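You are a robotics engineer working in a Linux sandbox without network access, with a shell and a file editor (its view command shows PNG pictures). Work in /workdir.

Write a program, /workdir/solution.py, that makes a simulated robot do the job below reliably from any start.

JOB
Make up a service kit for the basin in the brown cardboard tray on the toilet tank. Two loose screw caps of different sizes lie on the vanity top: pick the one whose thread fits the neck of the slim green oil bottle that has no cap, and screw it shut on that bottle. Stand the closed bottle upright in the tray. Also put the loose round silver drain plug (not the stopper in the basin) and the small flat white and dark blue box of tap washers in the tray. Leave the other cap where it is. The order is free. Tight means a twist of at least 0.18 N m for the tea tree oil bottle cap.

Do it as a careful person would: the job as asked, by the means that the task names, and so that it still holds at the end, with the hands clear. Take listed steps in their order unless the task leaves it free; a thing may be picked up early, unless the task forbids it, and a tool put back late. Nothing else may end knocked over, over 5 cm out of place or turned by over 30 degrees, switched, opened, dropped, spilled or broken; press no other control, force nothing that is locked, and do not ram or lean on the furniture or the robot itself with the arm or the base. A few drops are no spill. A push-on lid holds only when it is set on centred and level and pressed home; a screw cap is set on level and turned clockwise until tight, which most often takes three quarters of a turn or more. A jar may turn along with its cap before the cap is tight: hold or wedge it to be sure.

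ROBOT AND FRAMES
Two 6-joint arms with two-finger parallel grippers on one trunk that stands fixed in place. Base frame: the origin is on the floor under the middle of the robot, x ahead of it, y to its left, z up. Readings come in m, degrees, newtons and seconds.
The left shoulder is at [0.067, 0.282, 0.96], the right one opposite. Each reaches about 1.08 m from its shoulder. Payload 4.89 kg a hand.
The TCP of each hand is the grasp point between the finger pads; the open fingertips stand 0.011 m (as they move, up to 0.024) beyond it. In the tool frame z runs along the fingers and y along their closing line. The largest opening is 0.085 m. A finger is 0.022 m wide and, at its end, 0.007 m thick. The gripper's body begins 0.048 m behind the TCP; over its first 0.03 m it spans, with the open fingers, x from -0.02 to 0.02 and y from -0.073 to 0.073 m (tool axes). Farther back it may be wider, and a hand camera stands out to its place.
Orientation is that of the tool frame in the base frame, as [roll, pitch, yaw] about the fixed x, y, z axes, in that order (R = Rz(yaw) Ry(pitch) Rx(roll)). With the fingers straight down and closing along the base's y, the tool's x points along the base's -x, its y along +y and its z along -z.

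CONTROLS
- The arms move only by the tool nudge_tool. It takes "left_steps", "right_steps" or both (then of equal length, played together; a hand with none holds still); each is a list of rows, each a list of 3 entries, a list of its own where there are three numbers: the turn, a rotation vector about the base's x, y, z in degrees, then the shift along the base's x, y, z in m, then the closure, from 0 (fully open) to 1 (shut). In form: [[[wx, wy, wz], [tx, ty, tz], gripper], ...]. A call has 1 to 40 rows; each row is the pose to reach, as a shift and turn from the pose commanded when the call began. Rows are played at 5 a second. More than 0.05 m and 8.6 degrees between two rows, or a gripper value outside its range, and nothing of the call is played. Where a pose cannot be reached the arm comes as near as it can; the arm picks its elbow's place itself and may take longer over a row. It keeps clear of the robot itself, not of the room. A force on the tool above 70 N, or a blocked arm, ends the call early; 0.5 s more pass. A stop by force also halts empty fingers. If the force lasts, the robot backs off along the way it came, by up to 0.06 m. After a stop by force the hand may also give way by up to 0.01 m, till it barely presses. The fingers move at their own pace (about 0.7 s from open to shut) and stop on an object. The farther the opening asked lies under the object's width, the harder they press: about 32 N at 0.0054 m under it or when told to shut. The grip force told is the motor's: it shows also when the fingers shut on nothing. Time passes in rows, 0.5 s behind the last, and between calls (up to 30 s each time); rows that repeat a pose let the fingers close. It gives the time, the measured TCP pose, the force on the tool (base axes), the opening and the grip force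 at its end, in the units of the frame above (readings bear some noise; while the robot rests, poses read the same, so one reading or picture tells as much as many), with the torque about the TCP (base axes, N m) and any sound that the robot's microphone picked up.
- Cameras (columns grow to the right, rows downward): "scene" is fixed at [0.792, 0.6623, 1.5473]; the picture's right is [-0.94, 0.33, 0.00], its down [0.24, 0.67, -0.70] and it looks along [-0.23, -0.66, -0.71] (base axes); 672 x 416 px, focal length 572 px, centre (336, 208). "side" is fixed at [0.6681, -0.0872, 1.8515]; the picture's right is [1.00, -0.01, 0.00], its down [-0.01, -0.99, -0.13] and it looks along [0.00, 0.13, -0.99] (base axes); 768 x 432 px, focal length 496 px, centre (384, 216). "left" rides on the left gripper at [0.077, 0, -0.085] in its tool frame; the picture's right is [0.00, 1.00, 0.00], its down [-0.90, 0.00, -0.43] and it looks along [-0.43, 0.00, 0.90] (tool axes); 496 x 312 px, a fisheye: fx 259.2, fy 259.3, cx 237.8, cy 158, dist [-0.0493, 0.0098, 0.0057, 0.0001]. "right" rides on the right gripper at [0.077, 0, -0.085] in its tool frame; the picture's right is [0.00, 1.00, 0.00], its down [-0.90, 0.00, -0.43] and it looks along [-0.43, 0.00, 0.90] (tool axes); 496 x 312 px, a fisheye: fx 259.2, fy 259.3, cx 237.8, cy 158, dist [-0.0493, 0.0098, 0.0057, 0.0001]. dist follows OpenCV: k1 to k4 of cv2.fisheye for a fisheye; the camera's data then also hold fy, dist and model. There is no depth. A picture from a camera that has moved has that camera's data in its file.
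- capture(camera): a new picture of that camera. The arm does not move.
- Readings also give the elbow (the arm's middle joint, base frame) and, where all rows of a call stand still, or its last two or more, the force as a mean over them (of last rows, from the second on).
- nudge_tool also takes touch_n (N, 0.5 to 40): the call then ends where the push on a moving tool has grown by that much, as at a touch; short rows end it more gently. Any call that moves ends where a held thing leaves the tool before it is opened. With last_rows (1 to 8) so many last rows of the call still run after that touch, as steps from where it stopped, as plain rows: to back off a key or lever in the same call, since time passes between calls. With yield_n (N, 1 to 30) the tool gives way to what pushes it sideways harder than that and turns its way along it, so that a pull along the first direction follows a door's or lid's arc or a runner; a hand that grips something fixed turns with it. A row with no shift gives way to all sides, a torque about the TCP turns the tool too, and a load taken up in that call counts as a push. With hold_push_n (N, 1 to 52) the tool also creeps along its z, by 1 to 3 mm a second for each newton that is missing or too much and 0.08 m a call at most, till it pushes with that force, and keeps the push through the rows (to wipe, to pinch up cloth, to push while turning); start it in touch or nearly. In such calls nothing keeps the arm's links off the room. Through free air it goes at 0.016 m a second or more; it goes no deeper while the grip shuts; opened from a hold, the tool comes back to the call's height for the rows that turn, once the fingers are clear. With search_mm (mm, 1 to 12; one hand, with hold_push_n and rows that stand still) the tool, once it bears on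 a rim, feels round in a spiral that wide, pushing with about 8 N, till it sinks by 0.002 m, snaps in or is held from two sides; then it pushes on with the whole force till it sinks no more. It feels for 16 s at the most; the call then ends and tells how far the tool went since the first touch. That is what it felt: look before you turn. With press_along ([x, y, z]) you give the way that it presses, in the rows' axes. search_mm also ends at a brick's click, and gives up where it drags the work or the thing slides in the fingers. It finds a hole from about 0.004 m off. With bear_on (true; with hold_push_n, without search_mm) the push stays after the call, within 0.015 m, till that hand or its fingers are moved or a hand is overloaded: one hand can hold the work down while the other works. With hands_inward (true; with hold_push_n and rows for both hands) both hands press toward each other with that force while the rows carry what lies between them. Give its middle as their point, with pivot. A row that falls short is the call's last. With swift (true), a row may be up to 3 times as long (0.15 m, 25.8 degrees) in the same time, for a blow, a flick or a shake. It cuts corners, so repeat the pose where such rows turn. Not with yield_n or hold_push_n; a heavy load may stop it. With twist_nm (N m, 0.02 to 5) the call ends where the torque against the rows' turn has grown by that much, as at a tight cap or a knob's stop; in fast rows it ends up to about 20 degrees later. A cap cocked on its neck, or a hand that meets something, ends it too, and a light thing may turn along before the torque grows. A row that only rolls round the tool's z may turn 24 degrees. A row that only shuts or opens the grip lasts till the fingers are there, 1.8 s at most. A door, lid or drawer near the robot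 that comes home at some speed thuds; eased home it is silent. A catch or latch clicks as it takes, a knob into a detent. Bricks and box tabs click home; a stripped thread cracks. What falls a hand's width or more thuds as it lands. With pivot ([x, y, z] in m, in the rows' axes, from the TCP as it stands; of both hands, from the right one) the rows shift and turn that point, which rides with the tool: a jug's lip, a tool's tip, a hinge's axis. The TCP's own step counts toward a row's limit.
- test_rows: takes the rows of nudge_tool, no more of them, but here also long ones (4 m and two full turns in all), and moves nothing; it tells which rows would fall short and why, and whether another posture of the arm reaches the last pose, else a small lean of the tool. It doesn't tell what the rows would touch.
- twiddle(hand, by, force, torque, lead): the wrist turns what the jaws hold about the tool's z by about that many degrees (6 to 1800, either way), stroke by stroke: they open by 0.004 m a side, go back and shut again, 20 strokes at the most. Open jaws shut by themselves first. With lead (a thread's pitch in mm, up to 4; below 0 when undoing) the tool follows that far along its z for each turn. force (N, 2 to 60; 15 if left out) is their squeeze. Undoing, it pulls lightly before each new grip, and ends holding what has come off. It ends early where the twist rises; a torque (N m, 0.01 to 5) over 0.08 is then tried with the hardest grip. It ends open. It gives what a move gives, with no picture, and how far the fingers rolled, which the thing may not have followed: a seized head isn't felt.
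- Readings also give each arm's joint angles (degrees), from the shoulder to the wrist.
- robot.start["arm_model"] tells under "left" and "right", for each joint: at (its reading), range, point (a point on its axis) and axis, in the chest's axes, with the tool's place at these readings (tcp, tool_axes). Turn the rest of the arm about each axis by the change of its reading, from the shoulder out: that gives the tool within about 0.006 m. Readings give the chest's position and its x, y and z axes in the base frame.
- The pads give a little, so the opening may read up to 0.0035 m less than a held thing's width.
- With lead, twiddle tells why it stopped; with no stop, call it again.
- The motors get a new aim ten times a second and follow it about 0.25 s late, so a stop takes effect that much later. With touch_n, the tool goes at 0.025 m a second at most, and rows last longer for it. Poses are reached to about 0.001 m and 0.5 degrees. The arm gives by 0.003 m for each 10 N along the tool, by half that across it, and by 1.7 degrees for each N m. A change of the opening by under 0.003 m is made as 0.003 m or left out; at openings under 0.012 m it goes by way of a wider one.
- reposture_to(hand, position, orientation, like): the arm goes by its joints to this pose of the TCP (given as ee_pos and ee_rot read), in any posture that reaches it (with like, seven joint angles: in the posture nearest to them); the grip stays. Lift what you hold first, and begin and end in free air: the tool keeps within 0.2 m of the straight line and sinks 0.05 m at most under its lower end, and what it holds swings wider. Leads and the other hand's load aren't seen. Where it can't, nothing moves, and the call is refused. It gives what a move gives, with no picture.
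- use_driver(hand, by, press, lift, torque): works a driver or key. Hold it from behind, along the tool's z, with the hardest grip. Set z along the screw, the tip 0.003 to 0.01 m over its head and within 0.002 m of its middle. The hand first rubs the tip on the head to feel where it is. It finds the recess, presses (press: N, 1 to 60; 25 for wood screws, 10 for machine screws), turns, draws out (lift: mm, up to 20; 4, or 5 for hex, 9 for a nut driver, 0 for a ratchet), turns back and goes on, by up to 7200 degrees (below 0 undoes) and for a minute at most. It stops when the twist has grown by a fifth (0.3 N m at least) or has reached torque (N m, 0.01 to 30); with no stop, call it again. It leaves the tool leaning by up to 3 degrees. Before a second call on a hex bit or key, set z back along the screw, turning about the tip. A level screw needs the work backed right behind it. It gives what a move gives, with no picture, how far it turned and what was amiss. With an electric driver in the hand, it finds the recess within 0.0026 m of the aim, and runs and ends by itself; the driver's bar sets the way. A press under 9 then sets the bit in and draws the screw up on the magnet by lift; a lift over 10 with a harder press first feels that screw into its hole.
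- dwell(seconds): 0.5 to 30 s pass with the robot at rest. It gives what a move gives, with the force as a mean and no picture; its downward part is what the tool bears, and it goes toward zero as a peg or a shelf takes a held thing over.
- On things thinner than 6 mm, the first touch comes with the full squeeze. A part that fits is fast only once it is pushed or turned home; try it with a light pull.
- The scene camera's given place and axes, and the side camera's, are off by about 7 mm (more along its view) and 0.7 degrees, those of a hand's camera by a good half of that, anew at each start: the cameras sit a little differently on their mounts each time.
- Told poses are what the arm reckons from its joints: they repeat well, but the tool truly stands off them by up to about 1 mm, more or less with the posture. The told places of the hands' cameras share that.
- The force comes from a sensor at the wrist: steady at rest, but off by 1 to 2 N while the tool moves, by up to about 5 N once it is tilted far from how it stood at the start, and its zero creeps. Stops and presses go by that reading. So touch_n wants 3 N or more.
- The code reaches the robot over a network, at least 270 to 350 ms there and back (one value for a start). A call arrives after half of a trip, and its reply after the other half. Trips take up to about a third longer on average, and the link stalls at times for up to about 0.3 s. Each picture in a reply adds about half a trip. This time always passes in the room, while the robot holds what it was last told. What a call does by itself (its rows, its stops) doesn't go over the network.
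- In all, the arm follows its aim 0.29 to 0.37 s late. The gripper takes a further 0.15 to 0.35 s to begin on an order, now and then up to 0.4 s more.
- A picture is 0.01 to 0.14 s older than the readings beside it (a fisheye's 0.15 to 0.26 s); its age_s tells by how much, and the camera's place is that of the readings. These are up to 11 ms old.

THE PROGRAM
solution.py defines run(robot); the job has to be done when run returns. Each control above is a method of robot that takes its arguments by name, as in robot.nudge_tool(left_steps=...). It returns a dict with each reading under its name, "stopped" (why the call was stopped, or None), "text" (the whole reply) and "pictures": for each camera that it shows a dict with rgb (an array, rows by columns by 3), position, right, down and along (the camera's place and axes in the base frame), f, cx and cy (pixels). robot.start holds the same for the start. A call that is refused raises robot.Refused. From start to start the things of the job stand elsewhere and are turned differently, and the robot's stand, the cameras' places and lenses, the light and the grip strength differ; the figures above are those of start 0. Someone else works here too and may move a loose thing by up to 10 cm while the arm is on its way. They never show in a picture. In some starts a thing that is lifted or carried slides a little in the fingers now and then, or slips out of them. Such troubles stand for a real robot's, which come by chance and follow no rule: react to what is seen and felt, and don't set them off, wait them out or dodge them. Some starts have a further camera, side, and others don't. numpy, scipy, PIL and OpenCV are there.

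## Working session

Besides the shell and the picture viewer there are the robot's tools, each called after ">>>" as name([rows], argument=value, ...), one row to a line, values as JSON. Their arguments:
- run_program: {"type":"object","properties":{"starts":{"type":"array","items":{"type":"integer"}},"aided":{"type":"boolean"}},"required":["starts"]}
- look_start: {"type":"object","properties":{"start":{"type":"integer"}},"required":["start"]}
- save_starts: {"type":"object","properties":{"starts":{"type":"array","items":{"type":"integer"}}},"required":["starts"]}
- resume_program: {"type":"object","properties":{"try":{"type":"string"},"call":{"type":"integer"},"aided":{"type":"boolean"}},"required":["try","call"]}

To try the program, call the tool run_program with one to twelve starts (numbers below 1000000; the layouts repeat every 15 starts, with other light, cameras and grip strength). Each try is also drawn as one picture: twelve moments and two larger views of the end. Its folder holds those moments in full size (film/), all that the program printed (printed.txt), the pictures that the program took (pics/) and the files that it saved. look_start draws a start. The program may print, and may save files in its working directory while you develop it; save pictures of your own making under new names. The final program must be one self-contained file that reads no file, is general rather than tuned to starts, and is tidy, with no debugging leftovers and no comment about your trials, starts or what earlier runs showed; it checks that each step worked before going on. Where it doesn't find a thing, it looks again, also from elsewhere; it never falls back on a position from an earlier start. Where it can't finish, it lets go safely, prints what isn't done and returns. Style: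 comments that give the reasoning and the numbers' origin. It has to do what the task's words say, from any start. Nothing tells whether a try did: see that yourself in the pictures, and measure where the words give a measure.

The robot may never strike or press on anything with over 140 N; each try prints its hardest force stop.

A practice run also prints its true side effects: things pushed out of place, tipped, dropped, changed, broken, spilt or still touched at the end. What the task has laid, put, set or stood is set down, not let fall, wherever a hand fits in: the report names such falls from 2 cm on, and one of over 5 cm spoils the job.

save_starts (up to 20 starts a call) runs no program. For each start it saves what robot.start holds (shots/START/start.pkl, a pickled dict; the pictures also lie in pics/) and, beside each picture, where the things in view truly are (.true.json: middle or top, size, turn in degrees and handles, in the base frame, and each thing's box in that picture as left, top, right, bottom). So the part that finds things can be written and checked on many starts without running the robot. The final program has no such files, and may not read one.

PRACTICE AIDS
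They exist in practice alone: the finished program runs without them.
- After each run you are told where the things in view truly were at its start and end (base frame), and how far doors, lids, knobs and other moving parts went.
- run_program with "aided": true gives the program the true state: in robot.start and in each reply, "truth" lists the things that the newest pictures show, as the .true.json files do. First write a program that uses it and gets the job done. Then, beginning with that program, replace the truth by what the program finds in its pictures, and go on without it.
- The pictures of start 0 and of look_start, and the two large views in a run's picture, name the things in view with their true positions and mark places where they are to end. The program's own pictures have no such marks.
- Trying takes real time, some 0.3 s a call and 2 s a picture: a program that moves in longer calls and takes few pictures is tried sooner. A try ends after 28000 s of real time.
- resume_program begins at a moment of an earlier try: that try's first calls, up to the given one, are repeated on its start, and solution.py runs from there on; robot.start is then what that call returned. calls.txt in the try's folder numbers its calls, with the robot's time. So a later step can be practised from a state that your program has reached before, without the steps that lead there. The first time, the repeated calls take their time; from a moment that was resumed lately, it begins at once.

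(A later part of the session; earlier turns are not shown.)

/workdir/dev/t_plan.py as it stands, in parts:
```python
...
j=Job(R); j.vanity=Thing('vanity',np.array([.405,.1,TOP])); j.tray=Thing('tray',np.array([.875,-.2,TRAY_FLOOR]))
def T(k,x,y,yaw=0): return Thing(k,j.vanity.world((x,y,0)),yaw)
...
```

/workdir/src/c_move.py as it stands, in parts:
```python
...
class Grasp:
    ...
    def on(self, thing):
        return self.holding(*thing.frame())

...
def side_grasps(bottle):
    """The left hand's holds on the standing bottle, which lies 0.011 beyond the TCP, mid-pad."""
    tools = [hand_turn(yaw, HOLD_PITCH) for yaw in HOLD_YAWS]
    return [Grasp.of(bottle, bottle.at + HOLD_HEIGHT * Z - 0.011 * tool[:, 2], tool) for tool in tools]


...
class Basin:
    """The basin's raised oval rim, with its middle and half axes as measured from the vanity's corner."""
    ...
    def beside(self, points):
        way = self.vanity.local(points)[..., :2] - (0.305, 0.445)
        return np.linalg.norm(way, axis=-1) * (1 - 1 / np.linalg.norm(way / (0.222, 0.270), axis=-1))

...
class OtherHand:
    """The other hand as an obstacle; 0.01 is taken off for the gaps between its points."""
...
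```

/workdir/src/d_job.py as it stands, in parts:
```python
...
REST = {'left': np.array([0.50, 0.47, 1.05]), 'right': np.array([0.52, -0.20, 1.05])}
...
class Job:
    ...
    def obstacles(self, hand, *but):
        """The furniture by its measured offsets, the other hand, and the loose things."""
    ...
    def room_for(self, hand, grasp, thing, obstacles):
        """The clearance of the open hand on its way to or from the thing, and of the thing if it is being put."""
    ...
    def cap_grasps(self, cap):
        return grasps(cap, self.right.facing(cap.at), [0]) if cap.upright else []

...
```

```bash
cd /workdir && cat src/a_head.py src/c_move.py
```

```text
"""Make up the service kit: drain plug, washer box and the capped oil bottle go into the tray.

The right hand puts the plug and the box in the tray. The left hand stands the bottle on the
vanity and holds it while the right hand screws the small cap on and then carries it over.
Everything is found with the two hand cameras, by fitting the things' outlines to edges in the
pictures. Every pick and every set-down is checked, and begun again from a fresh look if it failed.

Lengths are in m, angles in degrees, places in the base frame unless said otherwise.
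"""

import itertools
from dataclasses import dataclass, field, replace

import cv2
import numpy as np
from scipy import ndimage
from scipy.spatial import KDTree
from scipy.spatial.transform import Rotation

# Heights of the furniture and sizes of the things, as measured on them.
TOP = 0.780                 # vanity top
TRAY_FLOOR = 0.723
TRAY_RIM = 0.755
TRAY_HALF = np.array([0.080, 0.150])
BASIN_RIM = 0.013           # above the top
BASKET_FOOT = 0.434         # from the vanity's front edge
BOX_HALF = np.array([0.0325, 0.045])
BOX_HEIGHT = 0.025
PLUG_RADIUS = 0.034
PLUG_HEIGHT = 0.027
BOTTLE_RADIUS = 0.0137
BOTTLE_LENGTH = 0.145
CLOSED_LENGTH = 0.150       # with the cap tight
CAP_RADIUS = 0.0098
CAP_HEIGHT = 0.020
CAP_SEAT = 0.012            # how far the cap slips over the neck before the thread takes
FULL_OPENING = 0.085

SIZES = {                   # half length, half width and height, standing upright
    'bottle': (BOTTLE_RADIUS, BOTTLE_RADIUS, BOTTLE_LENGTH),
    'closed bottle': (BOTTLE_RADIUS, BOTTLE_RADIUS, CLOSED_LENGTH),
    'box': (*BOX_HALF, BOX_HEIGHT),
    'plug': (PLUG_RADIUS, PLUG_RADIUS, PLUG_HEIGHT),
    'wide cap': (0.0175, 0.0175, CAP_HEIGHT),
    'cap': (CAP_RADIUS, CAP_RADIUS, CAP_HEIGHT),
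}

X, Y, Z = np.eye(3)
DOWN = np.diag([-1.0, 1.0, -1.0])           # fingers down, closing along y, camera towards -x


class Setback(Exception):
    """A step did not work; it may be begun again from a fresh look."""


def turn(axis, degrees):
    return Rotation.from_rotvec(np.radians(degrees) * axis).as_matrix()


def unit(v):
    return v / np.linalg.norm(v, axis=-1, keepdims=True)


def wrap(degrees):
    return (degrees + 180) % 360 - 180


def bearing(v):
    return np.degrees(np.arctan2(v[1], v[0]))


def rotation_between(start, end):
    return Rotation.from_matrix(end @ start.T).as_rotvec(degrees=True)


def along_edges(corners, spacing):
    """Points along a polyline, at most `spacing` apart."""
    return np.concatenate([np.linspace(a, b, 2 + int(np.linalg.norm(b - a) / spacing))
                           for a, b in zip(corners[:-1], corners[1:])])


@dataclass(frozen=True)
class Thing:
    """What was seen: the kind, the point of the support under its middle, and its turn about z."""
    kind: str
    at: np.ndarray
    yaw: float = 0.0

    @property
    def name(self):
        return self.kind.removeprefix('lying ').removeprefix('upturned ')

    @property
    def upright(self):
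        return self.kind == self.name

    def frame(self):
        """The middle of its foot, and its axes with z from foot to top, whichever way up it is."""
        radius, _, height = SIZES[self.name]
        if self.kind.startswith('lying'):
            return self.world((-height / 2, 0, radius)), turn(Z, self.yaw) @ turn(Y, 90)
        if self.kind.startswith('upturned'):
            return self.world((0, 0, height)), turn(Z, self.yaw) @ turn(Y, 180)
        return self.at, turn(Z, self.yaw)

    def world(self, points):
        return np.asarray(points) @ turn(Z, self.yaw).T + self.at

    def local(self, points):
        return (np.asarray(points) - self.at) @ turn(Z, self.yaw)

    def moved(self, dx, dy, dyaw=0.0):
        return replace(self, at=self.at + [dx, dy, 0], yaw=wrap(self.yaw + dyaw))


# ------------------------------------------------------------------------------------------------
# The hand's shape, in the tool frame
# ------------------------------------------------------------------------------------------------

def fingertip(opening):
    """How far the tips stand beyond the TCP: they swing out from 0.011 to 0.024 as they shut."""
    return np.interp(opening, [0.028, 0.040, 0.065, FULL_OPENING], [0.024, 0.023, 0.018, 0.011])


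def prism(x0, x1, section):
    """Points on the sides of a (y, z) section drawn out from x0 to x1."""
    rim = along_edges(np.array(section + section[:1], float), 0.008)
    return np.array([(x, *p) for x in np.linspace(x0, x1, 3) for p in rim])


def finger_parts(opening):
    """Pad, pad carrier, inner and outer link of each finger; the knuckles span 0.073 a side when open."""
    pad, tip, knuckle = opening / 2, fingertip(opening), 0.048 + 0.29 * opening
    one = [prism(-0.011, 0.011, [(pad, tip), (pad + 0.0075, tip), (pad + 0.0075, tip - 0.041), (pad, tip - 0.041)]),
           prism(-0.011, 0.011, [(pad + 0.004, tip - 0.011), (pad + 0.013, tip - 0.011), (pad + 0.018, tip - 0.045),
                                 (pad + 0.004, tip - 0.045)]),
           prism(-0.019, 0.019, [(pad + 0.001, tip - 0.042), (pad + 0.015, tip - 0.040), (0.020, -0.093),
                                 (0.006, -0.093)]),
           prism(-0.010, 0.010, [(pad + 0.010, tip - 0.045), (knuckle, -0.045), (knuckle, -0.093), (0.030, -0.093)])]
    return one + [part * [1, -1, 1] for part in one]


def slab(x0, x1, half_y, z0, z1):
    return prism(x0, x1, [(-half_y, z0), (half_y, z0), (half_y, z1), (-half_y, z1)])


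HAND_BODY = np.concatenate([
    slab(-0.038, 0.038, 0.038, -0.075, -0.160),     # palm
    slab(-0.065, -0.038, 0.020, -0.070, -0.120),    # cable block opposite the camera
    slab(0.057, 0.100, 0.020, -0.075, -0.125),      # camera
    slab(-0.050, 0.050, 0.050, -0.160, -0.260),     # wrist
])


def hand_points(opening):
    return np.concatenate(finger_parts(opening) + [HAND_BODY])


# ------------------------------------------------------------------------------------------------
# Grasps
# ------------------------------------------------------------------------------------------------

def hand_turn(yaw, pitch=0, roll=0):
    """Fingers down, then leant about their closing line by `pitch`, across it by `roll`, and turned by `yaw`."""
    return turn(Z, yaw) @ turn(X, roll) @ turn(Y, pitch) @ DOWN


def lean_and_yaw(tool):
    """The tool's orientation as a turn about the vertical followed by the least lean (a rotation vector)."""
    lean = Rotation.align_vectors(tool[:, 2], -Z)[0]
    return lean.as_rotvec(degrees=True), bearing(lean.inv().apply(-tool[:, 0]))


def outline(name):
    """Points on the sides of a thing, in its upright frame."""
    half_x, half_y, height = SIZES[name]
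    if name == 'box':
        return np.concatenate([along_edges(rectangle(-half_x, half_x, -half_y, half_y, z), 0.008) for z in (0, height)])
    return lathe(*[(z, half_x) for z in np.linspace(0, height, 2 + int(height / 0.015))])[::2]


@dataclass(frozen=True)
class Grasp:
    """How a thing sits in the hand: its upright frame in the tool's frame."""
    kind: str
    foot: np.ndarray
    axes: np.ndarray

    @classmethod
    def of(cls, thing, tcp, tool):
        foot, axes = thing.frame()
        return cls(thing.kind, (foot - tcp) @ tool, tool.T @ axes)

    @property
    def name(self):
        return Thing(self.kind, Z).name

    def holding(self, foot, axes):
        """The hand's pose that gives the thing this frame."""
        tool = axes @ self.axes.T
        return foot - tool @ self.foot, tool

    def on(self, thing):
        return self.holding(*thing.frame())

    def thing_at(self, kind, at, hand_yaw):
        """The thing at a place, turned so that the hand that holds it has the given yaw."""
        return Thing(kind, at, wrap(hand_yaw - lean_and_yaw(self.on(Thing(kind, at))[1])[1]))

    @property
    def by_body(self):
        """A bottle that is held below its shoulder."""
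        return self.name.endswith('bottle') and -self.foot @ self.axes[:, 2] < 0.13

    @property
    def width(self):
        return 2 * BOTTLE_RADIUS if self.by_body else JAWS[self.name][1]

    def slid(self, across, deeper, tilt=0.0):
        """The grasp after the thing has moved between the pads, which leave it three ways to go."""
        pad, swing = 0.012 * Z, turn(Y, tilt)
        return replace(self, foot=pad + swing @ (self.foot - pad) + [across, 0, deeper], axes=swing @ self.axes)

    def to_tool(self, points):
        return self.foot + points @ self.axes.T


# For each thing: the opening that passes round it, the width read on its top, and the opening that grips it.
# The carton gets the full squeeze from 0.005 under its width, and no more than that.
JAWS = {'plug': (0.040, 0.0205, 0.0), 'box': (0.077, 0.0655, 0.060), 'cap': (0.040, 0.020, 0.0),
        'bottle': (0.046, 0.014, 0.0), 'closed bottle': (0.044, 0.020, 0.0)}
STANDOFF = 0.045            # brings the open fingers clear of the thing
HOLD_HEIGHT = 0.072         # mid-body: clear of the right hand above, and the left one clears the top below
HOLD_PITCH = 80             # nearly level, with the wrist raised over the basin's rim
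HOLD_YAWS = (65, 55, 75, 45, 85)    # the left hand comes from over the basin, where the right one never is


def from_above(thing, tool, point, lowest):
    """A grasp whose axis passes through a point of the thing, with the pads reaching down to `lowest`."""
    opening, width, _ = JAWS[thing.name]
    pads = np.concatenate([part for gap in (opening, width) for part in finger_parts(gap)[::4]])
    spare = point[2] + (pads @ tool[2]).min() - lowest
    return Grasp.of(thing, thing.world(point) - tool[:, 2] * spare / tool[2, 2], tool)


def grasps(thing, facing, pitches):
    """The ways to take a thing from above, best first. `facing` is the yaw with the wrist at mid-range."""
    yaws = [facing + aside for aside in sorted(range(-150, 151, 15), key=abs)]
    if thing.kind == 'box':
        # Only its 0.065 side fits the jaws. Leaning across it keeps the knuckles off the basket; beyond
        # 12 degrees the higher pad would miss the box.
        return [from_above(thing, hand_turn(thing.yaw + yaw, pitch, roll), (0, y, BOX_HEIGHT / 2), 0.002)
                for roll in (0, 6, -6, 11, -11) for y in (0, -0.012, 0.012) for pitch in pitches for yaw in (-90, 90)]
    if thing.kind.startswith('lying'):
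        # A positive pitch leans the hand towards the thing's top, so that it is above it once that is stood up.
        stations = [0.0] if thing.name == 'cap' else [0.0, -0.012, 0.012, -0.024, 0.024]
        return [from_above(thing, hand_turn(thing.yaw + yaw, sign * pitch), (x, 0, SIZES[thing.name][0]), 0.002)
                for yaw, sign in [(180, -1), (0, 1)] for pitch in pitches for x in stations]
    # Round things are taken by their top: the plug above its dome, the neck above the shoulder, the cap by most of it.
    height = SIZES[thing.name][2]
    reach = {'plug': 0.014, 'bottle': 0.011}.get(thing.name, 0.016)
    return [from_above(thing, hand_turn(yaw, pitch), (0, 0, height - reach / 2), height - reach)
            for pitch in pitches for yaw in yaws]


def level_grasps(bottle):
    """Grasps for carrying a lying bottle as it is."""
    return [] if bottle.upright else grasps(bottle, 0, (0, 20, -20))


def straddles(thing):
    """Ways to set the open fingers to both sides of a round thing's upper part, just higher than the basin's rim."""
    lying = thing.kind.startswith('lying')
    middle = (-0.015 if thing.name.endswith('bottle') else 0, 0, SIZES[thing.name][0])      # the centre of mass
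    return [from_above(thing, hand_turn(thing.yaw + yaw, pitch), middle, BASIN_RIM + 0.003)
            for pitch in (0, 25, -25) for yaw in range(0, 360, 180 if lying else 45)]


def tipping_grasps(bottle):
    """Grasps for standing a lying bottle up: the hand leans towards the neck, and so ends leaning the other way.

    With much more lean the hand's cable block would touch the neck; with much less, its camera would end on the top.
    The first station is the centre of mass, about which the bottle has no cause to swing.
    """
    return [from_above(bottle, hand_turn(bottle.yaw, pitch), (x, 0, BOTTLE_RADIUS), 0.002)
            for x in (-0.015, -0.024, 0.0) for pitch in (40, 35) if not bottle.upright]


def side_grasps(bottle):
    """The left hand's holds on the standing bottle, which lies 0.011 beyond the TCP, mid-pad."""
    tools = [hand_turn(yaw, HOLD_PITCH) for yaw in HOLD_YAWS]
    return [Grasp.of(bottle, bottle.at + HOLD_HEIGHT * Z - 0.011 * tool[:, 2], tool) for tool in tools]


def quarter_turned(grasp):
    """The grasp by which to put a cap down a quarter turn nearer to upright: upturned, lying, standing."""
    kind = 'cap' if grasp.axes[2, 2] < 0 else 'lying cap'           # the hand has to end above it
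    if grasp.kind != 'lying cap':
        # It is round: count its turn so that it will lie with the hand above it.
        grasp = replace(grasp, axes=grasp.axes @ turn(Z, bearing(grasp.axes[2])))
    if kind == grasp.kind:
        return grasp
    # The hand turns by 75 degrees only, which keeps its camera off the top; the cap tips the rest.
    up_now, up_then = (grasp.axes @ Thing(k, Z).frame()[1][2] for k in (grasp.kind, kind))
    swing = turn(unit(np.cross(up_then, up_now)), 15)
    middle = grasp.to_tool(CAP_HEIGHT / 2 * Z)
    return Grasp(kind, middle + swing @ (grasp.foot - middle), swing @ grasp.axes)


def grasp_seen(view, grasp, guesses, spread):
    """The grasp that best explains the picture, from guesses (across, deeper, tilt), and the fit's quality."""
    pattern = PATTERNS[grasp.name]
    image, fits = view.channel(pattern.channel), []
    for guess in guesses:
        x, quality, visible = fit_edges(
            view, image, pattern, lambda x: view.tcp + grasp.slid(*(guess + x)).to_tool(pattern.vertices) @ view.tool.T,
            spread, (8, 5, 3, 2, 2))
        fits.append((quality * min(1.0, visible / 0.3), guess + x))
    # A swing shows only faintly from behind, so a larger one has to fit clearly better.
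    quality, x = max(fits, key=lambda fit: fit[0] - 0.02 * abs(fit[1][2]))
    return grasp.slid(*x), quality


# ------------------------------------------------------------------------------------------------
# Moving
# ------------------------------------------------------------------------------------------------

class Hand:
    """One arm: its readings, its moves and its camera."""

    def __init__(self, robot, readings, side):
        self.robot, self.readings, self.side = robot, readings, side
        self.base = np.array([0.060, 0.420 if side == 'left' else -0.420, 0.960])       # on the first joint's axis
        self.opening = FULL_OPENING     # as last told to the fingers
        self.mount = 0 * Z              # the camera's offset from its told place
        self.grasp = None

    def reading(self, name):
        return np.array(self.readings[f'{self.side}_{name}'])

    @property
    def tcp(self):
        return self.reading('ee_pos')

    @property
    def tool(self):
        return Rotation.from_euler('xyz', self.reading('ee_rot'), degrees=True).as_matrix()

    @property
    def width(self):
        return float(self.reading('gripper_width'))

    # The arm's lengths below are those of robot.start['arm_model'].

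    def facing(self, place):
        """The way the arm points with its wrist there, 0.133 beside its plane: the yaw at which the roll is zero."""
        way = place - self.base
        return bearing(way) + np.sign(self.base[1]) * np.degrees(np.arcsin(0.133 / np.hypot(*way[:2])))

    def posture(self, tcp, tool):
        """The first joint's angle, the distance that upper arm and forearm have to span, and the last joint's angle."""
        wrist = tcp - 0.242 * tool[:, 2]
        pan = self.facing(wrist)
        plane = turn(Z, pan)
        link = unit(np.cross(tool[:, 2], plane[:, 1]) + 1e-9)
        out, _, up = (wrist - 0.1 * link - self.base) @ plane
        return pan, np.hypot(out, up), bearing(-link @ tool)

    def may_reach(self, tcp, tool):
        """A quick sieve before asking the robot: the arm spans 0.817, rolls to 175, and meets the trunk near 60."""
        pan, span, roll = self.posture(tcp, tool)
        return span < 0.810 and abs(roll) < 173 and -pan * np.sign(self.base[1]) < 60

    def wrist_angles(self, tcp, tool):
        """The lean and the yaw, the latter counted so that turning between two yaws stays within the wrist's range."""
        (lean, yaw), (pan, _, roll) = lean_and_yaw(tool), self.posture(tcp, tool)
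        return lean, pan + roll + wrap(yaw - pan - roll)

    def glide(self, places, tool, step=0.025):
        """Poses from here through the places, turning evenly on the way, as the wrist's range allows."""
        places = np.array([self.tcp, *places])
        way = np.cumsum(np.r_[0, np.linalg.norm(np.diff(places, axis=0), axis=1) + 1e-6])
        (lean, yaw), (end_lean, end_yaw) = self.wrist_angles(self.tcp, self.tool), self.wrist_angles(places[-1], tool)
        count = 1 + int(max(way[-1] / step, (np.linalg.norm(end_lean - lean) + abs(end_yaw - yaw)) / 7))
        return [(np.array([np.interp(share * way[-1], way, axis) for axis in places.T]),
                 turn(lean + share * (end_lean - lean), 1) @ hand_turn(yaw + share * (end_yaw - yaw)))
                for share in np.arange(1, count + 1) / count]

    def tipping(self, goal):
        """Poses that bring the held, level bottle over the goal and into line with it, and then tip it upright."""
        half = BOTTLE_LENGTH / 2
        start, yaw = self.tcp + self.tool @ self.grasp.to_tool(half * Z), self.wrist_angles(self.tcp, self.tool)[1]
        level, upright = np.r_[goal.at[:2], start[2]], goal.at + (half + 0.012) * Z
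        count = 2 + int(max(np.linalg.norm(level - start) / 0.02, abs(goal.yaw - yaw) / 7))
        way = [(start + share * (level - start), turn(Z, yaw + share * (goal.yaw - yaw)) @ turn(Y, 90))
               for share in np.linspace(0, 1, count)[1:]]
        way += [(level + np.cos(np.radians(tilt)) * (upright - level), turn(Z, goal.yaw) @ turn(Y, tilt))
                for tilt in np.linspace(90, 0, 14)[1:]]
        return [self.grasp.holding(middle - half * axes[:, 2], axes) for middle, axes in way]

    def top_grasps(self, thing):
        return grasps(thing, self.facing(thing.at), (0, 18, -18, 28, -28)) if thing.upright else []

    def rows(self, steps):
        closure = 1 - self.opening / FULL_OPENING
        return {f'{self.side}_steps': [[np.asarray(spin, float).tolist(), np.asarray(shift, float).tolist(), closure]
                                       for spin, shift in steps]}

    def steps_to(self, poses):
        """Turns and shifts from here. Past half a turn the rotation vector has to grow on, not flip over."""
        steps, spin = [], 0 * Z
        for tcp, tool in poses:
            short = rotation_between(self.tool, tool)
            long = short - 360 * unit(short + 1e-9)
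            spin = long if np.linalg.norm(long - spin) < np.linalg.norm(short - spin) else short
            steps.append((spin, tcp - self.tcp))
        return steps

    def can_follow(self, poses):
        few = self.steps_to(poses)[::-max(3, 1 + len(poses) // 30)][::-1]
        return 'every row is in reach' in self.robot.test_rows(**self.rows(few))['text']

    def play(self, steps, **options):
        """Run rows of (turn, shift); true if something stopped them. Fingers that have shut further hold nothing."""
        self.readings.update(self.robot.nudge_tool(**self.rows(steps), **options))
        if self.grasp and self.width < self.opening + 0.002:
            name, self.grasp = self.grasp.name, None
            raise Setback(f'the {name} slipped out')
        return bool(self.readings['stopped'])

    def follow(self, poses):
        """Go through free air, 30 rows at a time."""
        for first in range(0, len(poses), 30):
            part = poses[first:first + 30]
            if self.play(self.steps_to(part)):
                raise Setback(f"the {self.side} hand was stopped: {self.readings['stopped']}")
            tcp, tool = part[-1]
            if np.linalg.norm(self.tcp - tcp) > 0.005 or np.linalg.norm(rotation_between(self.tool, tool)) > 3:
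                raise Setback(f'the {self.side} hand fell short')

    def move(self, tcp, tool=None, step=0.015):
        self.follow(self.glide([tcp], self.tool if tool is None else tool, step))

    def feel(self, tcp, force):
        """Go slowly towards a place; true if the push grew by `force` on the way."""
        step = max(0.005, np.linalg.norm(tcp - self.tcp) / 30)
        return self.play(self.steps_to(self.glide([tcp], self.tool, step)), touch_n=force)

    @property
    def roll(self):
        """With the fingers down: how far the wrist is from mid-range, anticlockwise seen from above."""
        return self.posture(self.tcp, self.tool)[2]

    def roll_to(self, roll, per_row=8, **options):
        """Turn about the vertical through the TCP; true if stopped."""
        angles = np.linspace(0, roll - self.roll, 2 + int(abs(roll - self.roll) / per_row))[1:]
        return self.play([(angle * Z, 0 * Z) for angle in angles], **options)

    def unwind(self, tcp):
        """Go by the joints to a place with the fingers down, in the kind of posture that the arm began in."""
        self.readings.update(self.robot.reposture_to(hand=self.side, position=tcp.tolist(), orientation=[180, 0, 180],
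                                                     like=list(self.robot.start[f'{self.side}_joint angles'])))

    def set_jaws(self, opening):
        if opening != self.opening:
            self.opening = opening
            self.play([(0 * Z, 0 * Z)])

    def release(self, opening):
        """Open by a little first, so that the thing settles between the pads, then fully, and back off."""
        self.grasp = None
        if self.width + 0.012 < opening:
            self.set_jaws(self.width + 0.007)
        self.set_jaws(opening)
        self.play(self.steps_to(self.glide([self.tcp - STANDOFF * self.tool[:, 2]], self.tool, 0.015)))

    def look(self):
        picture = self.robot.capture(camera=self.side)['pictures'][self.side]
        return View(picture, self.tcp, self.tool, self.width, self.mount)


@dataclass(frozen=True)
class Block:
    """Something to keep clear of: a rounded rectangle in a frame, from the floor up to `top`."""
    frame: Thing
    x: tuple
    y: tuple
    top: float
    corner: float = 0.0
    hollow: bool = False

    @classmethod
    def round(cls, thing, radius, top):
        return cls(thing, (-radius, radius), (-radius, radius), top, radius)

    @classmethod
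    def of(cls, thing):
        half_x, half_y, height = SIZES[thing.name]
        if thing.kind.startswith('lying'):
            half_x, height = height / 2, 2 * half_y
        elif thing.kind != 'box':
            return cls.round(thing, half_x, thing.at[2] + height)
        return cls(thing, (-half_x, half_x), (-half_y, half_y), thing.at[2] + height)

    def distance(self, points):
        """How far the points are from the block; below zero inside it."""
        low, high = np.transpose([self.x, self.y])
        out = np.abs(self.frame.local(points)[..., :2] - (low + high) / 2) - (high - low) / 2 + self.corner
        beside = np.linalg.norm(np.maximum(out, 0), axis=-1) + np.minimum(out.max(-1), 0) - self.corner
        if self.hollow:
            beside = np.abs(beside) - 0.003
        above = points[..., 2] - self.top
        return np.hypot(np.maximum(beside, 0), np.maximum(above, 0)) + np.minimum(np.maximum(beside, above), 0)


@dataclass(frozen=True)
class Basin:
    """The basin's raised oval rim, with its middle and half axes as measured from the vanity's corner."""
    vanity: Thing

    def beside(self, points):
        way = self.vanity.local(points)[..., :2] - (0.305, 0.445)
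        return np.linalg.norm(way, axis=-1) * (1 - 1 / np.linalg.norm(way / (0.222, 0.270), axis=-1))

    def distance(self, points):
        return np.maximum(self.beside(points), points[..., 2] - TOP - BASIN_RIM)


def clearances(points, poses, obstacles):
    """For each pose of the tool, the least distance of its points from the obstacles."""
    places = np.array([tcp + points @ tool.T for tcp, tool in poses])
    return np.min([obstacle.distance(places).min(1) for obstacle in obstacles], 0)


class OtherHand:
    """The other hand as an obstacle; 0.01 is taken off for the gaps between its points."""

    def __init__(self, hand):
        self.tree = KDTree(hand.tcp + hand_points(hand.width) @ hand.tool.T)

    def distance(self, points):
        return np.minimum(self.tree.query(points, distance_upper_bound=0.04)[0], 0.04) - 0.01
```

```bash
cd /workdir && sed -n 255,335p src/d_job.py; cat dev/exp7.py; cat dev/t_plan.py; cat build.sh
```

```text
    def aim(self, hand, name, ways):
        """Bring the open hand just before a thing. `ways` gives the grasps for the place where it is."""
        hand.set_jaws(JAWS[name][0])
        for _ in range(6):
            aimed = self.things[name]
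            grasp, _ = self.approach(hand, [(way, aimed) for way in ways(aimed)], self.obstacles(hand, name))
            # The thing may have been moved meanwhile, so go on only when a close look agrees with the aim.
            thing = self.see_again(hand, name)
            if len(PATTERNS[thing.kind].yaws) == 1:
                thing = replace(thing, yaw=aimed.yaw)
            if (thing.kind == aimed.kind and np.linalg.norm(thing.at - aimed.at) < 0.005
                    and abs(wrap(thing.yaw - aimed.yaw)) < 4
                    and self.room_for(hand, grasp, thing, self.obstacles(hand, name)) > self.margin / 2):
                tcp, tool = grasp.on(thing)
                hand.move(tcp - 0.8 * STANDOFF * tool[:, 2], tool)
                return grasp, thing
        raise Setback(f'the {name} does not keep still')

    def take(self, hand, name, ways):
        """Close the fingers on a thing."""
        opening, _, grip = JAWS[name]
        grasp, thing = self.aim(hand, name, ways)
        tcp, _ = grasp.on(thing)
        try:
            if hand.feel(tcp, 5) and np.linalg.norm(hand.tcp - tcp) > 0.003:
                self.margin = min(self.margin + 0.004, 0.010)
                raise Setback(f'the fingers met something at the {name}')
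            still, quality, _ = refine(hand.look(), thing)
            if quality < 0.3 or np.linalg.norm(still.at - thing.at) > 0.004:
                raise Setback(f'the {name} has moved')
            hand.set_jaws(grip)
            if abs(hand.width - grasp.width) > 0.003:
                raise Setback(f'the grip on the {name} has the wrong width')
        except Setback:
            hand.release(opening)
            raise
        hand.grasp, self.margin = grasp, MARGIN

    def lift(self, hand):
        del self.things[hand.grasp.name]
        self.delivered.discard(hand.grasp.name)
        hand.move(hand.tcp + LIFT * Z, step=0.01)

    def bring(self, hand, goals):
        """Bring the held thing to just above the first of the goals that has room, and return that."""
        return self.approach(hand, ((hand.grasp, goal) for goal in goals), self.obstacles(hand))[1]

    def set_down(self, hand, goal):
        """Lower the held thing by touch onto the goal below it, let go, and see that it is there."""
        name, into_tray = goal.name, goal.at[2] < TRAY_RIM
        if goal.kind in ('bottle', 'closed bottle'):
            # It topples from 9 degrees on, so see how it hangs: it may have slid or swung in the fingers.
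            down = -hand.grasp.axes[:, 2]
            slides = (0, 0.012, 0.024) if hand.grasp.by_body else (0, 0.008)
            guesses = [np.array([s * down[0], s * down[2], tilt]) for s in slides for tilt in (0, 8, -8)]
            seen, quality = grasp_seen(hand.look(), hand.grasp, guesses, [0.004, 0.004, 3])
            if quality > 0.35:
                hand.grasp = seen
            tcp, tool = hand.grasp.on(goal)
            hand.move(np.r_[tcp[:2], max(hand.tcp[2], tcp[2] + 0.008)], tool)
        tcp, _ = hand.grasp.on(goal)
        hand.feel(tcp - 0.03 * Z, 4)
        if hand.tcp[2] > tcp[2] + 0.003:
            # It has met the support early, by one edge: a firmer push lays it flat before the fingers open.
            hand.feel(tcp - 0.003 * Z, 10)
        if into_tray and hand.tcp[2] > tcp[2] + 0.022:
            hand.move(hand.tcp + STANDOFF * Z)
            raise Setback(f'the {name} has met something above the floor of the tray')
        self.things[name] = goal
        if into_tray:
            self.delivered.add(name)
        hand.release(JAWS[name][0])
        if self.see_again(hand, name).upright != goal.upright:
            raise Setback(f'the {name} has toppled')

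    def put_aside(self, hand, near=MIDDLE):
        """Set the held thing down on the vanity; one that lies gets its top towards the robot, if there is room."""
        kind = hand.grasp.kind
        self.set_down(hand, self.bring(hand, (
            Thing(kind, place, 180 + yaw) if kind.startswith('lying') else hand.grasp.thing_at(kind, place, yaw)

def experiment(robot):
    job = Job(robot); R, L = job.right, job.left
    job.persist(job.get_bearings)
    job.persist(job.deliver, 'plug')
    way0 = job.way_out
    box = job.find('box')
    x = job.vanity.local(box.at)[0]
    job.way_out = lambda t, d: (0.392 - x) * X
    job.persist(job.draw_box_clear)
    job.way_out = way0
    print('STAGE box at', job.vanity.local(job.things['box'].at), job.can_take(R, job.things['box'], R.top_grasps))
    print('STAGE box', job.persist(job.deliver, 'box'))
    def lay():
        job.find('cap')
        job.take(R, 'cap', lambda cap: grasps(cap, R.facing(cap.at), (35, -35)))
        job.lift(R)
        g = R.grasp
        g = replace(g, axes=g.axes @ turn(Z, bearing(g.axes[2])))
        up_now, up_then = (g.axes @ Thing(k, Z).frame()[1][2] for k in ('cap', 'lying cap'))
        swing = turn(unit(np.cross(up_then, up_now)), 15); middle = g.to_tool(CAP_HEIGHT / 2 * Z)
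        R.grasp = Grasp('lying cap', middle + swing @ (g.foot - middle), swing @ g.axes)
        job.set_down(R, job.bring(R, (Thing('lying cap', job.vanity.world((0.27, y, 0)), yaw) for y in (0.13, 0.12, 0.11) for yaw in (180, 0))))
        cap = job.things['cap']
        print('STAGE laid', cap.kind, job.vanity.local(cap.at), cap.yaw)
        gap = Basin(job.vanity).beside(cap.at) - 0.0098
        job.way_out = lambda t, d: max(d, key=lambda v: v[1]) * (gap + 0.007) / 1.2
        job.roll_clear('cap')
        job.way_out = way0
        cap = job.things['cap']
        print('STAGE rolled', cap.kind, job.vanity.local(cap.at), Basin(job.vanity).beside(cap.at))
    job.persist(lay)
    job.way_out = way0
    if job.persist(job.close_bottle):
        print('STAGE delivered', job.persist(job.deliver, 'closed bottle'))
    job.let_go()
import sys,time,pickle; sys.path.insert(0,'/workdir/dev')
exec(''.join(open('/workdir/src/'+f).read() for f in('a_head.py','b_see.py','c_move.py','d_job.py')))
np.set_printoptions(precision=4,suppress=True,linewidth=170)
class R: start=pickle.load(open('/workdir/shots/0/start.pkl','rb'))
j=Job(R); j.vanity=Thing('vanity',np.array([.405,.1,TOP])); j.tray=Thing('tray',np.array([.875,-.2,TRAY_FLOOR]))
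def T(k,x,y,yaw=0): return Thing(k,j.vanity.world((x,y,0)),yaw)
j.things={'bottle':T('lying bottle',.103,.08,180),'cap':T('cap',.075,.05),'wide cap':T('wide cap',.055,.14),'box':T('box',.36,.08),'plug':T('plug',.242,.073)}
if __name__=='__main__':
  for n,h,ps in(('box',j.right,(0,18,-18,28,-28)),('plug',j.right,(0,18,-18)),('bottle',j.left,(10,25,45)),('cap',j.right,[0])):
    t=j.things[n]; t0=time.time(); ob=j.obstacles(h,n)
    for g,_ in itertools.islice(j.roomy(h,[(g,t) for g in grasps(t,h.facing(t.at),ps)],ob),4):
        p,R_=g.on(t); print(n,p,R_[:,2],lean_and_yaw(R_)[1].round(),round(j.room_for(h,g,t,ob),4),g.foot)
    print(time.time()-t0)
#!/bin/bash
# build.sh [extra files]: concatenates the sources into solution.py
cd /workdir; cat src/a_head.py src/b_see.py src/c_move.py src/d_job.py "$@" > solution.py; python -m py_compile solution.py && wc -l solution.py
```

```bash
cd /workdir && cat src/b_see.py
```

```text
# ------------------------------------------------------------------------------------------------
# Seeing
# ------------------------------------------------------------------------------------------------

class View:
    """One picture of a fisheye hand camera, with its geometry and its colour channels."""

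    def __init__(self, picture, tcp, tool, opening, mount):
        self.tcp, self.tool, self.opening = tcp, tool, opening
        self.eye = np.array(picture['position']) + tool @ mount
        self.axes = np.array([picture['right'], picture['down'], picture['along']])
        self.focal = np.array([picture['f'], picture['fy']])
        self.centre = np.array([picture['cx'], picture['cy']]) - 0.5      # arrays index a pixel's middle
        self.lens = [*picture['dist'][::-1], 1.0]

        # The palest quarter of any view here is white enamel: scale it to 200 to undo cast and exposure.
        rgb = picture['rgb'].astype(np.float32)
        pale = rgb.min(2)
        red, green, blue = np.moveaxis(rgb * 200 / rgb[pale >= np.percentile(pale, 75)].mean(0), 2, 0)
        self.channels = {'dark': -red, 'white': blue, 'green': green - np.maximum(red, blue),
                         'brown': red - blue, 'navy': blue - red}
        # The bottle's glossy label loses its colour at the edges, but stays darker than the top.
        self.channels['deep green'] = self.channels['green'] - 0.2 * red

        self.hidden = np.zeros(pale.shape, bool)
        self.hide_fingers(tcp, tool, opening)

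    def hide_fingers(self, tcp, tool, opening):
        fingers = np.zeros(self.hidden.shape, np.uint8)
        for part in finger_parts(opening):
            seen = self.pixels(tcp + part @ tool.T)
            cv2.fillConvexPoly(fingers, cv2.convexHull(seen.round().astype(np.int32)), 1)
        self.hidden |= ndimage.binary_dilation(fingers, np.ones((3, 3)))

    def channel(self, name):
        """The channel, with NaN where fingers are in the way."""
        return np.where(self.hidden, np.nan, self.channels[name])

    def pixels(self, points):
        q = (points - self.eye) @ self.axes.T
        off_axis = np.maximum(np.hypot(q[..., 0], q[..., 1]), 1e-9)
        angle = np.arctan2(off_axis, q[..., 2])
        radius = angle * np.polyval(self.lens, angle ** 2)
        return self.centre + self.focal * q[..., :2] * (radius / off_axis)[..., None]

    def values(self, name, points):
        return sample(self.channel(name), self.pixels(points))

    def silhouette(self, body):
        """The outline of a convex body as index pairs, clockwise in the picture."""
        q = (body - self.eye) @ self.axes.T
        flat = 1000 * q[:, :2] / np.maximum(q[:, 2:], 0.01)
        hull = cv2.convexHull(flat.astype(np.float32), returnPoints=False)[:, 0]
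        return np.stack([hull, np.roll(hull, -1)], 1)


def sample(image, pixels):
    return ndimage.map_coordinates(image, [pixels[..., 1], pixels[..., 0]], order=1, cval=np.nan)


def lathe(*profile):
    """Vertices of a body of revolution about z, from (height, radius) pairs."""
    angles = np.linspace(0, 2 * np.pi, 32, endpoint=False)
    return np.array([(r * np.cos(a), r * np.sin(a), z) for z, r in profile for a in angles])


def ring(z, radius):
    points = lathe((z, radius))
    return np.concatenate([points, points[:1]])


def rectangle(x0, x1, y0, y1, z):
    return np.array([(x0, y0, z), (x1, y0, z), (x1, y1, z), (x0, y1, z), (x0, y0, z)], float)


def laid(body, length, radius):
    """The body on its side, with its upper end towards +x."""
    return (body - length / 2 * Z) @ turn(Y, 90).T + radius * Z


@dataclass
class Pattern:
    """How a kind of thing shows: edges across which `channel` rises towards the inside."""
    channel: str
    levels: tuple                               # heights at which the outline is looked for from above
    bodies: list = field(default_factory=list)  # convex parts, which show by their silhouettes
    lines: list = field(default_factory=list)   # polylines, inside on the left seen from above
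    yaws: tuple = (0,)                          # the turns to search
    signed: bool = True                         # chrome and white on white may show either way
    contrast: float = 8.0                       # least step of an edge, with white at 200
    quality: float = 0.6                        # least share of the visible outline that has to be found
    visible: float = 0.5                        # least share of the outline that has to be in view

    def __post_init__(self):
        self.vertices = np.concatenate(self.bodies + self.lines)

    def edges(self, vertices, outline):
        """Index pairs into the vertices, inside on the right as seen."""
        pairs, first = [], 0
        for body in self.bodies:
            pairs.append(first + outline(vertices[first:first + len(body)]))
            first += len(body)
        for line in self.lines:
            pairs.append(first + np.arange(len(line) - 1)[:, None] + [1, 0])
            first += len(line)
        return np.concatenate(pairs)

    def from_above(self):
        """Points of the outline every 4 mm, and the direction in which the inside lies at each."""
        def outline(body):
            hull = cv2.convexHull((1000 * body[:, :2]).astype(np.float32), clockwise=True, returnPoints=False)[:, 0]
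            return np.stack([hull, np.roll(hull, -1)], 1)
        start, end = self.vertices[self.edges(self.vertices, outline).T]
        which, share = spread_along(np.linalg.norm(end - start, axis=1), 0.004)
        way = (end - start)[which]
        return start[which] + share * way, np.arctan2(way[:, 1], way[:, 0]) - np.pi / 2


def spread_along(lengths, spacing):
    """Even stations over a chain of edges: on which edge each lies, and how far along it."""
    ends = np.cumsum(lengths)
    stations = np.arange(spacing / 2, ends[-1], spacing)
    which = np.searchsorted(ends, stations)
    return which, (1 - (ends[which] - stations) / lengths[which])[:, None]


BODY = lathe((0, 0.012), (0.005, BOTTLE_RADIUS), (0.105, BOTTLE_RADIUS), (0.116, 0.0126), (0.128, 0.0096))
NECK = lathe((0.129, 0.0068), (BOTTLE_LENGTH, 0.0068))
CAP = lathe((0, CAP_RADIUS), (0.0185, CAP_RADIUS), (CAP_HEIGHT, 0.0086))
CAP_ON = CAP + (CLOSED_LENGTH - CAP_HEIGHT) * Z
ALL_ROUND = tuple(range(-180, 180, 5))
PATTERNS = {
    # The vanity's frame has its origin at the front right corner; the basket's foot ends the white top.
    'vanity': Pattern('white', (0,), yaws=tuple(range(-10, 11)), contrast=20,
                      lines=[np.array([(0, 0.30, 0), (0, 0, 0), (0.42, 0, 0)]),
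                             np.array([(BASKET_FOOT, 0.01, 0), (BASKET_FOOT, 0.15, 0)])]),
    'tray': Pattern('brown', (TRAY_RIM - TRAY_FLOOR,), yaws=tuple(range(-45, 46, 3)), quality=0.5, visible=0.3,
                    bodies=[np.concatenate([rectangle(-TRAY_HALF[0], TRAY_HALF[0], -TRAY_HALF[1], TRAY_HALF[1], z)[:4]
                                            for z in (-0.003, TRAY_RIM - TRAY_FLOOR)])]),
    # The plug's rim, and the crease where its dome begins.
    'plug': Pattern('dark', (0.006,), lines=[ring(0.005, PLUG_RADIUS), ring(0.0085, 0.027)], signed=False,
                    contrast=6, quality=0.5),
    # The dark blue stripe along one side of the lid, and the thin line along the other.
    'box': Pattern('dark', (BOX_HEIGHT,), yaws=ALL_ROUND, contrast=12, quality=0.5,
                   lines=[rectangle(-BOX_HALF[0], -0.020, -BOX_HALF[1], BOX_HALF[1], BOX_HEIGHT),
                          np.array([(0.031, BOX_HALF[1], BOX_HEIGHT), (0.031, -BOX_HALF[1], BOX_HEIGHT)])]),
    # The mouthwash cap is 0.035 wide: far too wide for the 0.0136 neck, which the green one just covers.
    'wide cap': Pattern('white', (CAP_HEIGHT,), lines=[ring(CAP_HEIGHT, 0.016)], contrast=4),
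    'cap': Pattern('dark', (CAP_RADIUS,), bodies=[CAP], contrast=15, quality=0.7),
    'upturned cap': Pattern('dark', (CAP_RADIUS,), bodies=[CAP_HEIGHT * Z - CAP], contrast=15, quality=0.7),
    'lying cap': Pattern('dark', (CAP_RADIUS,), bodies=[laid(CAP, CAP_HEIGHT, CAP_RADIUS)], contrast=15,
                         quality=0.7, yaws=tuple(range(-90, 90, 15))),
    'lying bottle': Pattern('deep green', (BOTTLE_RADIUS,), yaws=ALL_ROUND, contrast=5, quality=0.45,
                            bodies=[laid(part, BOTTLE_LENGTH, BOTTLE_RADIUS) for part in (BODY, NECK)]),
    'lying closed bottle': Pattern('deep green', (BOTTLE_RADIUS,), yaws=ALL_ROUND, contrast=5, quality=0.45,
                                   bodies=[laid(part, BOTTLE_LENGTH, BOTTLE_RADIUS) for part in (BODY, CAP_ON)]),
    'bottle': Pattern('deep green', (0.01, 0.06, 0.11), bodies=[BODY, NECK], contrast=5, quality=0.45),
    'closed bottle': Pattern('deep green', (0.01, 0.06, 0.11), bodies=[BODY, CAP_ON], contrast=5, quality=0.45),
}


def fit_edges(view, image, pattern, place, spread, reaches=(6, 4, 2, 2)):
    """Pull a pattern onto the edges in the image.

    `place` turns a vector of corrections into the pattern's vertices; `spread` is how large each
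    correction is likely to be. Each round looks `reach` pixels to both sides of the outline.
    Returns the corrections, the share of the visible outline that lies on an edge, and the share
    of the outline that is visible.
    """
    spread = np.array(spread, float)
    x = np.zeros(len(spread))
    for reach in reaches:
        vertices = place(x)
        pairs = pattern.edges(vertices, view.silhouette)
        start, end = view.pixels(vertices)[pairs.T]
        lengths = np.linalg.norm(end - start, axis=1) + 1e-9
        which, share = spread_along(lengths, min(max(1.5, lengths.sum() / 300), lengths.sum()))

        def stations(x, share=share):
            a, b = place(x)[pairs[which].T]
            return view.pixels(a + share * (b - a))

        here = stations(x)
        along = unit(stations(x, share + 0.01) - here + 1e-12)
        inward = along[:, ::-1] * [-1, 1]
        offsets = np.arange(-reach, reach + 0.1, 0.25)
        across = here[:, None] + offsets[:, None] * inward[:, None]
        rise = sum(side * sample(image, across + (0.75 * side * inward + k * along)[:, None])
                   for side in (1, -1) for k in (-1, 0, 1)) / 3
        visible = np.isfinite(rise[:, np.abs(offsets) <= 1]).all(1)
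        rise = np.nan_to_num(rise if pattern.signed else np.abs(rise))
        strongest = np.argmax(rise * (1 - 0.3 * (offsets / reach) ** 2), 1)
        peak = rise[np.arange(len(here)), strongest]
        crest = np.maximum(rise - 0.6 * peak[:, None], 0) * (np.abs(offsets - offsets[strongest, None]) < 1.1)
        miss = (crest * offsets).sum(1) / (crest.sum(1) + 1e-9)
        edge = here + miss[:, None] * inward
        slant = np.nan_to_num(sample(image, edge + 0.75 * along) - sample(image, edge - 0.75 * along))
        found = visible & (peak > np.maximum(pattern.contrast, 1.5 * np.abs(slant)))

        slopes = np.stack([((stations(x + 0.01 * d) - here) * inward).sum(1) / 0.01 for d in np.diag(spread)], 1)
        step = np.zeros(len(x))
        for power in (1, 1, 2, 2, 2):           # stray edges are weighted down harder each time
            weighted = slopes.T * found / (1 + ((miss - slopes @ step) / (0.3 * reach)) ** 2) ** power
            step = np.linalg.solve(weighted @ slopes + np.eye(len(x)), weighted @ miss - x / spread)
        x = x + step * spread
    on_edge = found & (np.abs(miss - slopes @ step) < 1.2)
    return x, on_edge.sum() / max(visible.sum(), 1), visible.mean()


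def refine(view, thing, reaches=(6, 4, 2, 2)):
    """The thing where its outline fits best on its support, with the fit's two shares."""
    pattern = PATTERNS[thing.kind]
    x, quality, visible = fit_edges(view, view.channel(pattern.channel), pattern,
                                    lambda x: thing.moved(*x).world(pattern.vertices), [0.005, 0.005, 4], reaches)
    return thing.moved(*x), quality, visible


def candidates(view, kind, around, radius):
    """The places near `around` where the edges of a top-down map run most like the pattern's, best first."""
    pattern, cell = PATTERNS[kind], 0.002
    points, inside = pattern.from_above()
    margin = 2 + int(np.linalg.norm(points[:, :2], axis=1).max() / cell)
    half = int(radius / cell)
    steps = cell * np.arange(-half - margin, half + margin + 1)
    grid = np.stack(np.meshgrid(steps, steps, pattern.levels, indexing='ij'), -1) + around
    dx, dy = (ndimage.gaussian_filter(np.nan_to_num(d), (1, 1, 0))
              for d in np.gradient(view.values(pattern.channel, grid), axis=(0, 1)))
    # An edge counts by its direction, and by its strength only up to a limit, so that print cannot outvote
    # an outline. Doubling the angles makes dark-to-light and light-to-dark the same.
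    fold = 1 if pattern.signed else 2
    strength = np.hypot(dx, dy)
    edges = strength / (strength + pattern.contrast) * np.exp(1j * fold * np.arctan2(dy, dx))
    edges = edges.mean(2).astype(np.complex64)
    size = 2 * half + 1
    best, best_yaw = np.full((size, size), -1.0), np.zeros((size, size))
    for yaw in pattern.yaws:
        cells = margin + np.round(points @ turn(Z, yaw).T / cell).astype(int)
        phases = np.exp(-1j * fold * (inside + np.radians(yaw))).astype(np.complex64)
        score = sum(edges[i:i + size, j:j + size] * phase for (i, j, _), phase in zip(cells, phases)).real / len(cells)
        best_yaw[score > best] = yaw
        best = np.maximum(best, score)
    peaks = np.argwhere((best == ndimage.maximum_filter(best, 7)) & (best > 0.08))
    return [(Thing(kind, around + [(i - half) * cell, (j - half) * cell, 0], best_yaw[i, j]), best[i, j])
            for i, j in sorted(peaks, key=lambda p: -best[tuple(p)])]


def patch(view, thing, name, x0, x1, y0, y1, z):
    """The visible values of a channel on a rectangle that lies on the thing."""
    grid = np.stack(np.meshgrid(np.linspace(x0, x1, 9), np.linspace(y0, y1, 25), [z]), -1).reshape(-1, 3)
    values = view.values(name, thing.world(grid))
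    return values[np.isfinite(values)] if np.isfinite(values).any() else np.zeros(1)


def looks_right(view, thing):
    """What lies inside the outline tells the thing from look-alikes."""
    if thing.kind == 'box':
        # Across the lid: the blue stripe, a blank strip, then black lettering on the same white.
        stripe, blank, letters = (-patch(view, thing, 'dark', x0, x1, -0.033, 0.033, BOX_HEIGHT)
                                  for x0, x1 in [(-0.030, -0.022), (-0.014, -0.008), (0.004, 0.014)])
        white = np.percentile(blank, 20)
        return (np.median(patch(view, thing, 'navy', -0.030, -0.022, -0.04, 0.04, BOX_HEIGHT)) > 10
                and np.median(stripe) < 0.6 * white and np.percentile(letters, 15) < 0.85 * white
                and np.percentile(letters, 90) > 0.65 * white)
    if thing.kind == 'plug':
        # Chrome has no colour of its own, and the knob mirrors both light and dark.
        colour = [np.median(np.abs(patch(view, thing, name, -0.02, 0.02, -0.02, 0.02, 0.01)))
                  for name in ('brown', 'green')]
        return max(colour) < 30 and np.ptp(patch(view, thing, 'dark', -0.008, 0.008, -0.008, 0.008, 0.02)) > 40
    if thing.kind == 'wide cap':
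        top = patch(view, thing, 'white', -0.009, 0.009, -0.009, 0.009, CAP_HEIGHT)
        return top.min() > 150 and top.std() < 8
    if thing.name == 'cap':
        # Dark green, but for a highlight and the hole.
        foot, axes = thing.frame()
        wall = foot + lathe(*[(z, 0.0088) for z in (0.002, 0.010, 0.018)]) @ axes.T
        green, dark = (np.nanpercentile(view.values(name, wall), 75) for name in ('green', 'dark'))
        return green > 3 and dark > -70
    if thing.name.endswith('bottle'):
        # Green all along its axis, but for the white lettering.
        foot, axes = thing.frame()
        green = view.values('green', foot + np.linspace(0.005, 0.135, 27)[:, None] * axes[:, 2])
        return np.sum(green > 3) > 4 * np.sum(green <= 3)
    return True


def spot(view, kinds, around, radius, allowed=lambda thing: True, expected=None):
    """The best sighting of any of the kinds within `radius` of the point on a support, or None."""
    guesses = [(expected, 0.3)] if expected else []
    for kind in kinds:
        guesses += [c for c in candidates(view, kind, around, radius) if allowed(c[0])][:6]
    best, best_score = None, 0.0
    for guess, likeness in guesses:
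        pattern = PATTERNS[guess.kind]
        # Unsigned edges can catch on their neighbours, so those fits also start from a little aside.
        nudges = [(0, 0)] if pattern.signed else [(0, 0), (0.005, 0), (-0.005, 0), (0, 0.005), (0, -0.005)]
        thing, quality, visible = max((refine(view, guess.moved(*d)) for d in nudges), key=lambda fit: fit[1])
        score = quality * (1 + visible) + likeness
        if quality > pattern.quality and visible > pattern.visible and score > best_score and looks_right(view, thing):
            best, best_score = thing, score
    return best


def right_way_round(view, cap, known):
    """The cap's ends have the same outline, but the top shows green (5 and more) and the hole black (1 or less)."""
    foot, axes = cap.frame()
    facing = unit(view.eye - foot) @ axes[:, 2]
    if abs(facing) > 0.6:
        end = foot + lathe(*[(CAP_HEIGHT * (facing > 0), r) for r in (0.001, 0.003, 0.005)]) @ axes.T
        wrong = (np.nanmedian(view.values('green', end)) < 2.5) == (facing > 0)
    else:
        wrong = known and known.frame()[1][:, 2] @ axes[:, 2] < -0.3
    if wrong and cap.kind == 'lying cap':
        return cap.moved(0, 0, 180)
    return replace(cap, kind='upturned cap' if cap.upright else 'cap') if wrong else cap


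def mount_error(view):
    """Where the camera really sits, from how it sees its own finger pads at an opening of 0.04; and the fit's quality.

    The told place is off by several mm, and the cap fits its neck within 1 mm. The pads' outline
    (measured on the gripper) is fixed to the TCP, so this makes the camera true right at the grip.
    """
    pad, near, tip = view.opening / 2 - 0.00015, 0.0098, 0.0197
    left = np.array([(near, pad + 0.0072, tip - 0.007), (near, pad + 0.0072, tip), (near, pad, tip), (-near, pad, tip),
                     (-near, pad, tip - 0.0365), (-near, pad + 0.003, tip - 0.0365)])
    pads = Pattern('dark', (0,), lines=[left, (left * [1, -1, 1])[::-1]], contrast=15)
    fits = []
    for guess in itertools.product((0, -0.005, 0.005), repeat=3):
        x, quality, _ = fit_edges(view, view.channels['dark'], pads,
                                  lambda x: view.tcp + (pads.vertices - guess - x) @ view.tool.T,
                                  [0.004] * 3, (12, 8, 5, 3, 2, 2))
        fits.append((guess + x, quality))
        if quality > 0.95:
            break
    return max(fits, key=lambda fit: fit[1])
```

```bash
cd /workdir && cp -r src src_v4 && cat > dev/t_hold.py <<'E'
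exec(open('/workdir/dev/t_plan.py').read().split("if __name__")[0])
class Fake:
    def __init__(s,tcp,tool,w): s.tcp,s.tool,s.width=tcp,tool,w
j.things={'wide cap':T('wide cap',.055,.14)}
j.left.readings['left_ee_pos']=list(REST['left']); j.right.readings['right_ee_pos']=list(REST['right'])
def ok(bottle,cap):
    out=[]
    j.things['cap']=cap; j.things['bottle']=bottle
    for hold in side_grasps(bottle):
        if j.room_for(j.left,hold,bottle,j.obstacles(j.left,'bottle'))<0.002: out.append('-'); continue
        ob=j.obstacles(j.right,'cap')+[OtherHand(Fake(*hold.on(bottle),0.027))]
        r=max(j.room_for(j.right,w,cap,ob) for w in j.cap_grasps(cap))
        out.append('%d'%min(9,max(0,int(r*1000))) if r>0 else 'x')
    return ''.join(out)
b=T('bottle',.18,.12)
print(ok(b,T('cap',.10,.18)),ok(b,T('cap',.26,.135)),ok(b,T('cap',.075,.05)))
for y in np.arange(.26,.0,-.03):
    print('%.2f'%y,' '.join(ok(b,T('cap',x,y)) if Basin(j.vanity).beside(T('cap',x,y).at)>0.01 else '  .  ' for x in np.arange(.03,.42,.03)))
E
time python dev/t_hold.py
```

```text
x-x-x x-x-x 9-9-9
0.26 9-9-9 x-x-x x-x-x x-x-x   .     .     .     .     .     .     .     .     .     .  
0.23 9-9-9 9-9-7 5-x-x x-x-x x-x-x   .     .     .     .     .     .     .     .     .  
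0.20 9-9-9 9-9-9 6-x-x x-x-x x-x-x x-x-x   .     .     .     .     .     .     .   x-x-x
0.17 9-9-9 9-9-4 3-x-x x-x-x x-x-x x-x-x x-x-x x-x-x   .     .     .   x-x-x x-x-x x-x-x
0.14 4-4-4 2-2-2 2-2-x x-x-x x-x-x x-x-x x-x-x x-x-x x-x-x x-x-x x-x-x x-x-x x-x-x x-x-x
0.11 9-9-9 7-7-7 9-9-6 x-x-x x-x-x x-x-x x-x-x x-x-x x-x-2 3-9-9 x-x-x x-x-x x-x-x x-x-x
0.08 9-9-9 9-9-9 9-9-9 5-5-4 x-x-x x-x-x x-x-x x-x-1 4-9-9 9-9-9 9-9-9 x-x-x x-x-x x-x-x
0.05 9-9-9 9-9-9 9-9-9 9-9-9 8-8-8 4-4-4 6-6-7 9-9-9 9-9-9 9-9-9 9-9-9 8-8-8 x-x-x x-x-x
0.02 9-9-9 9-9-9 9-9-9 9-9-9 9-9-9 9-9-9 9-9-9 9-9-9 9-9-9 9-9-9 9-9-9 8-8-8 x-x-x x-x-x
real	0m24.456s
user	0m24.546s
sys	0m0.036s
```

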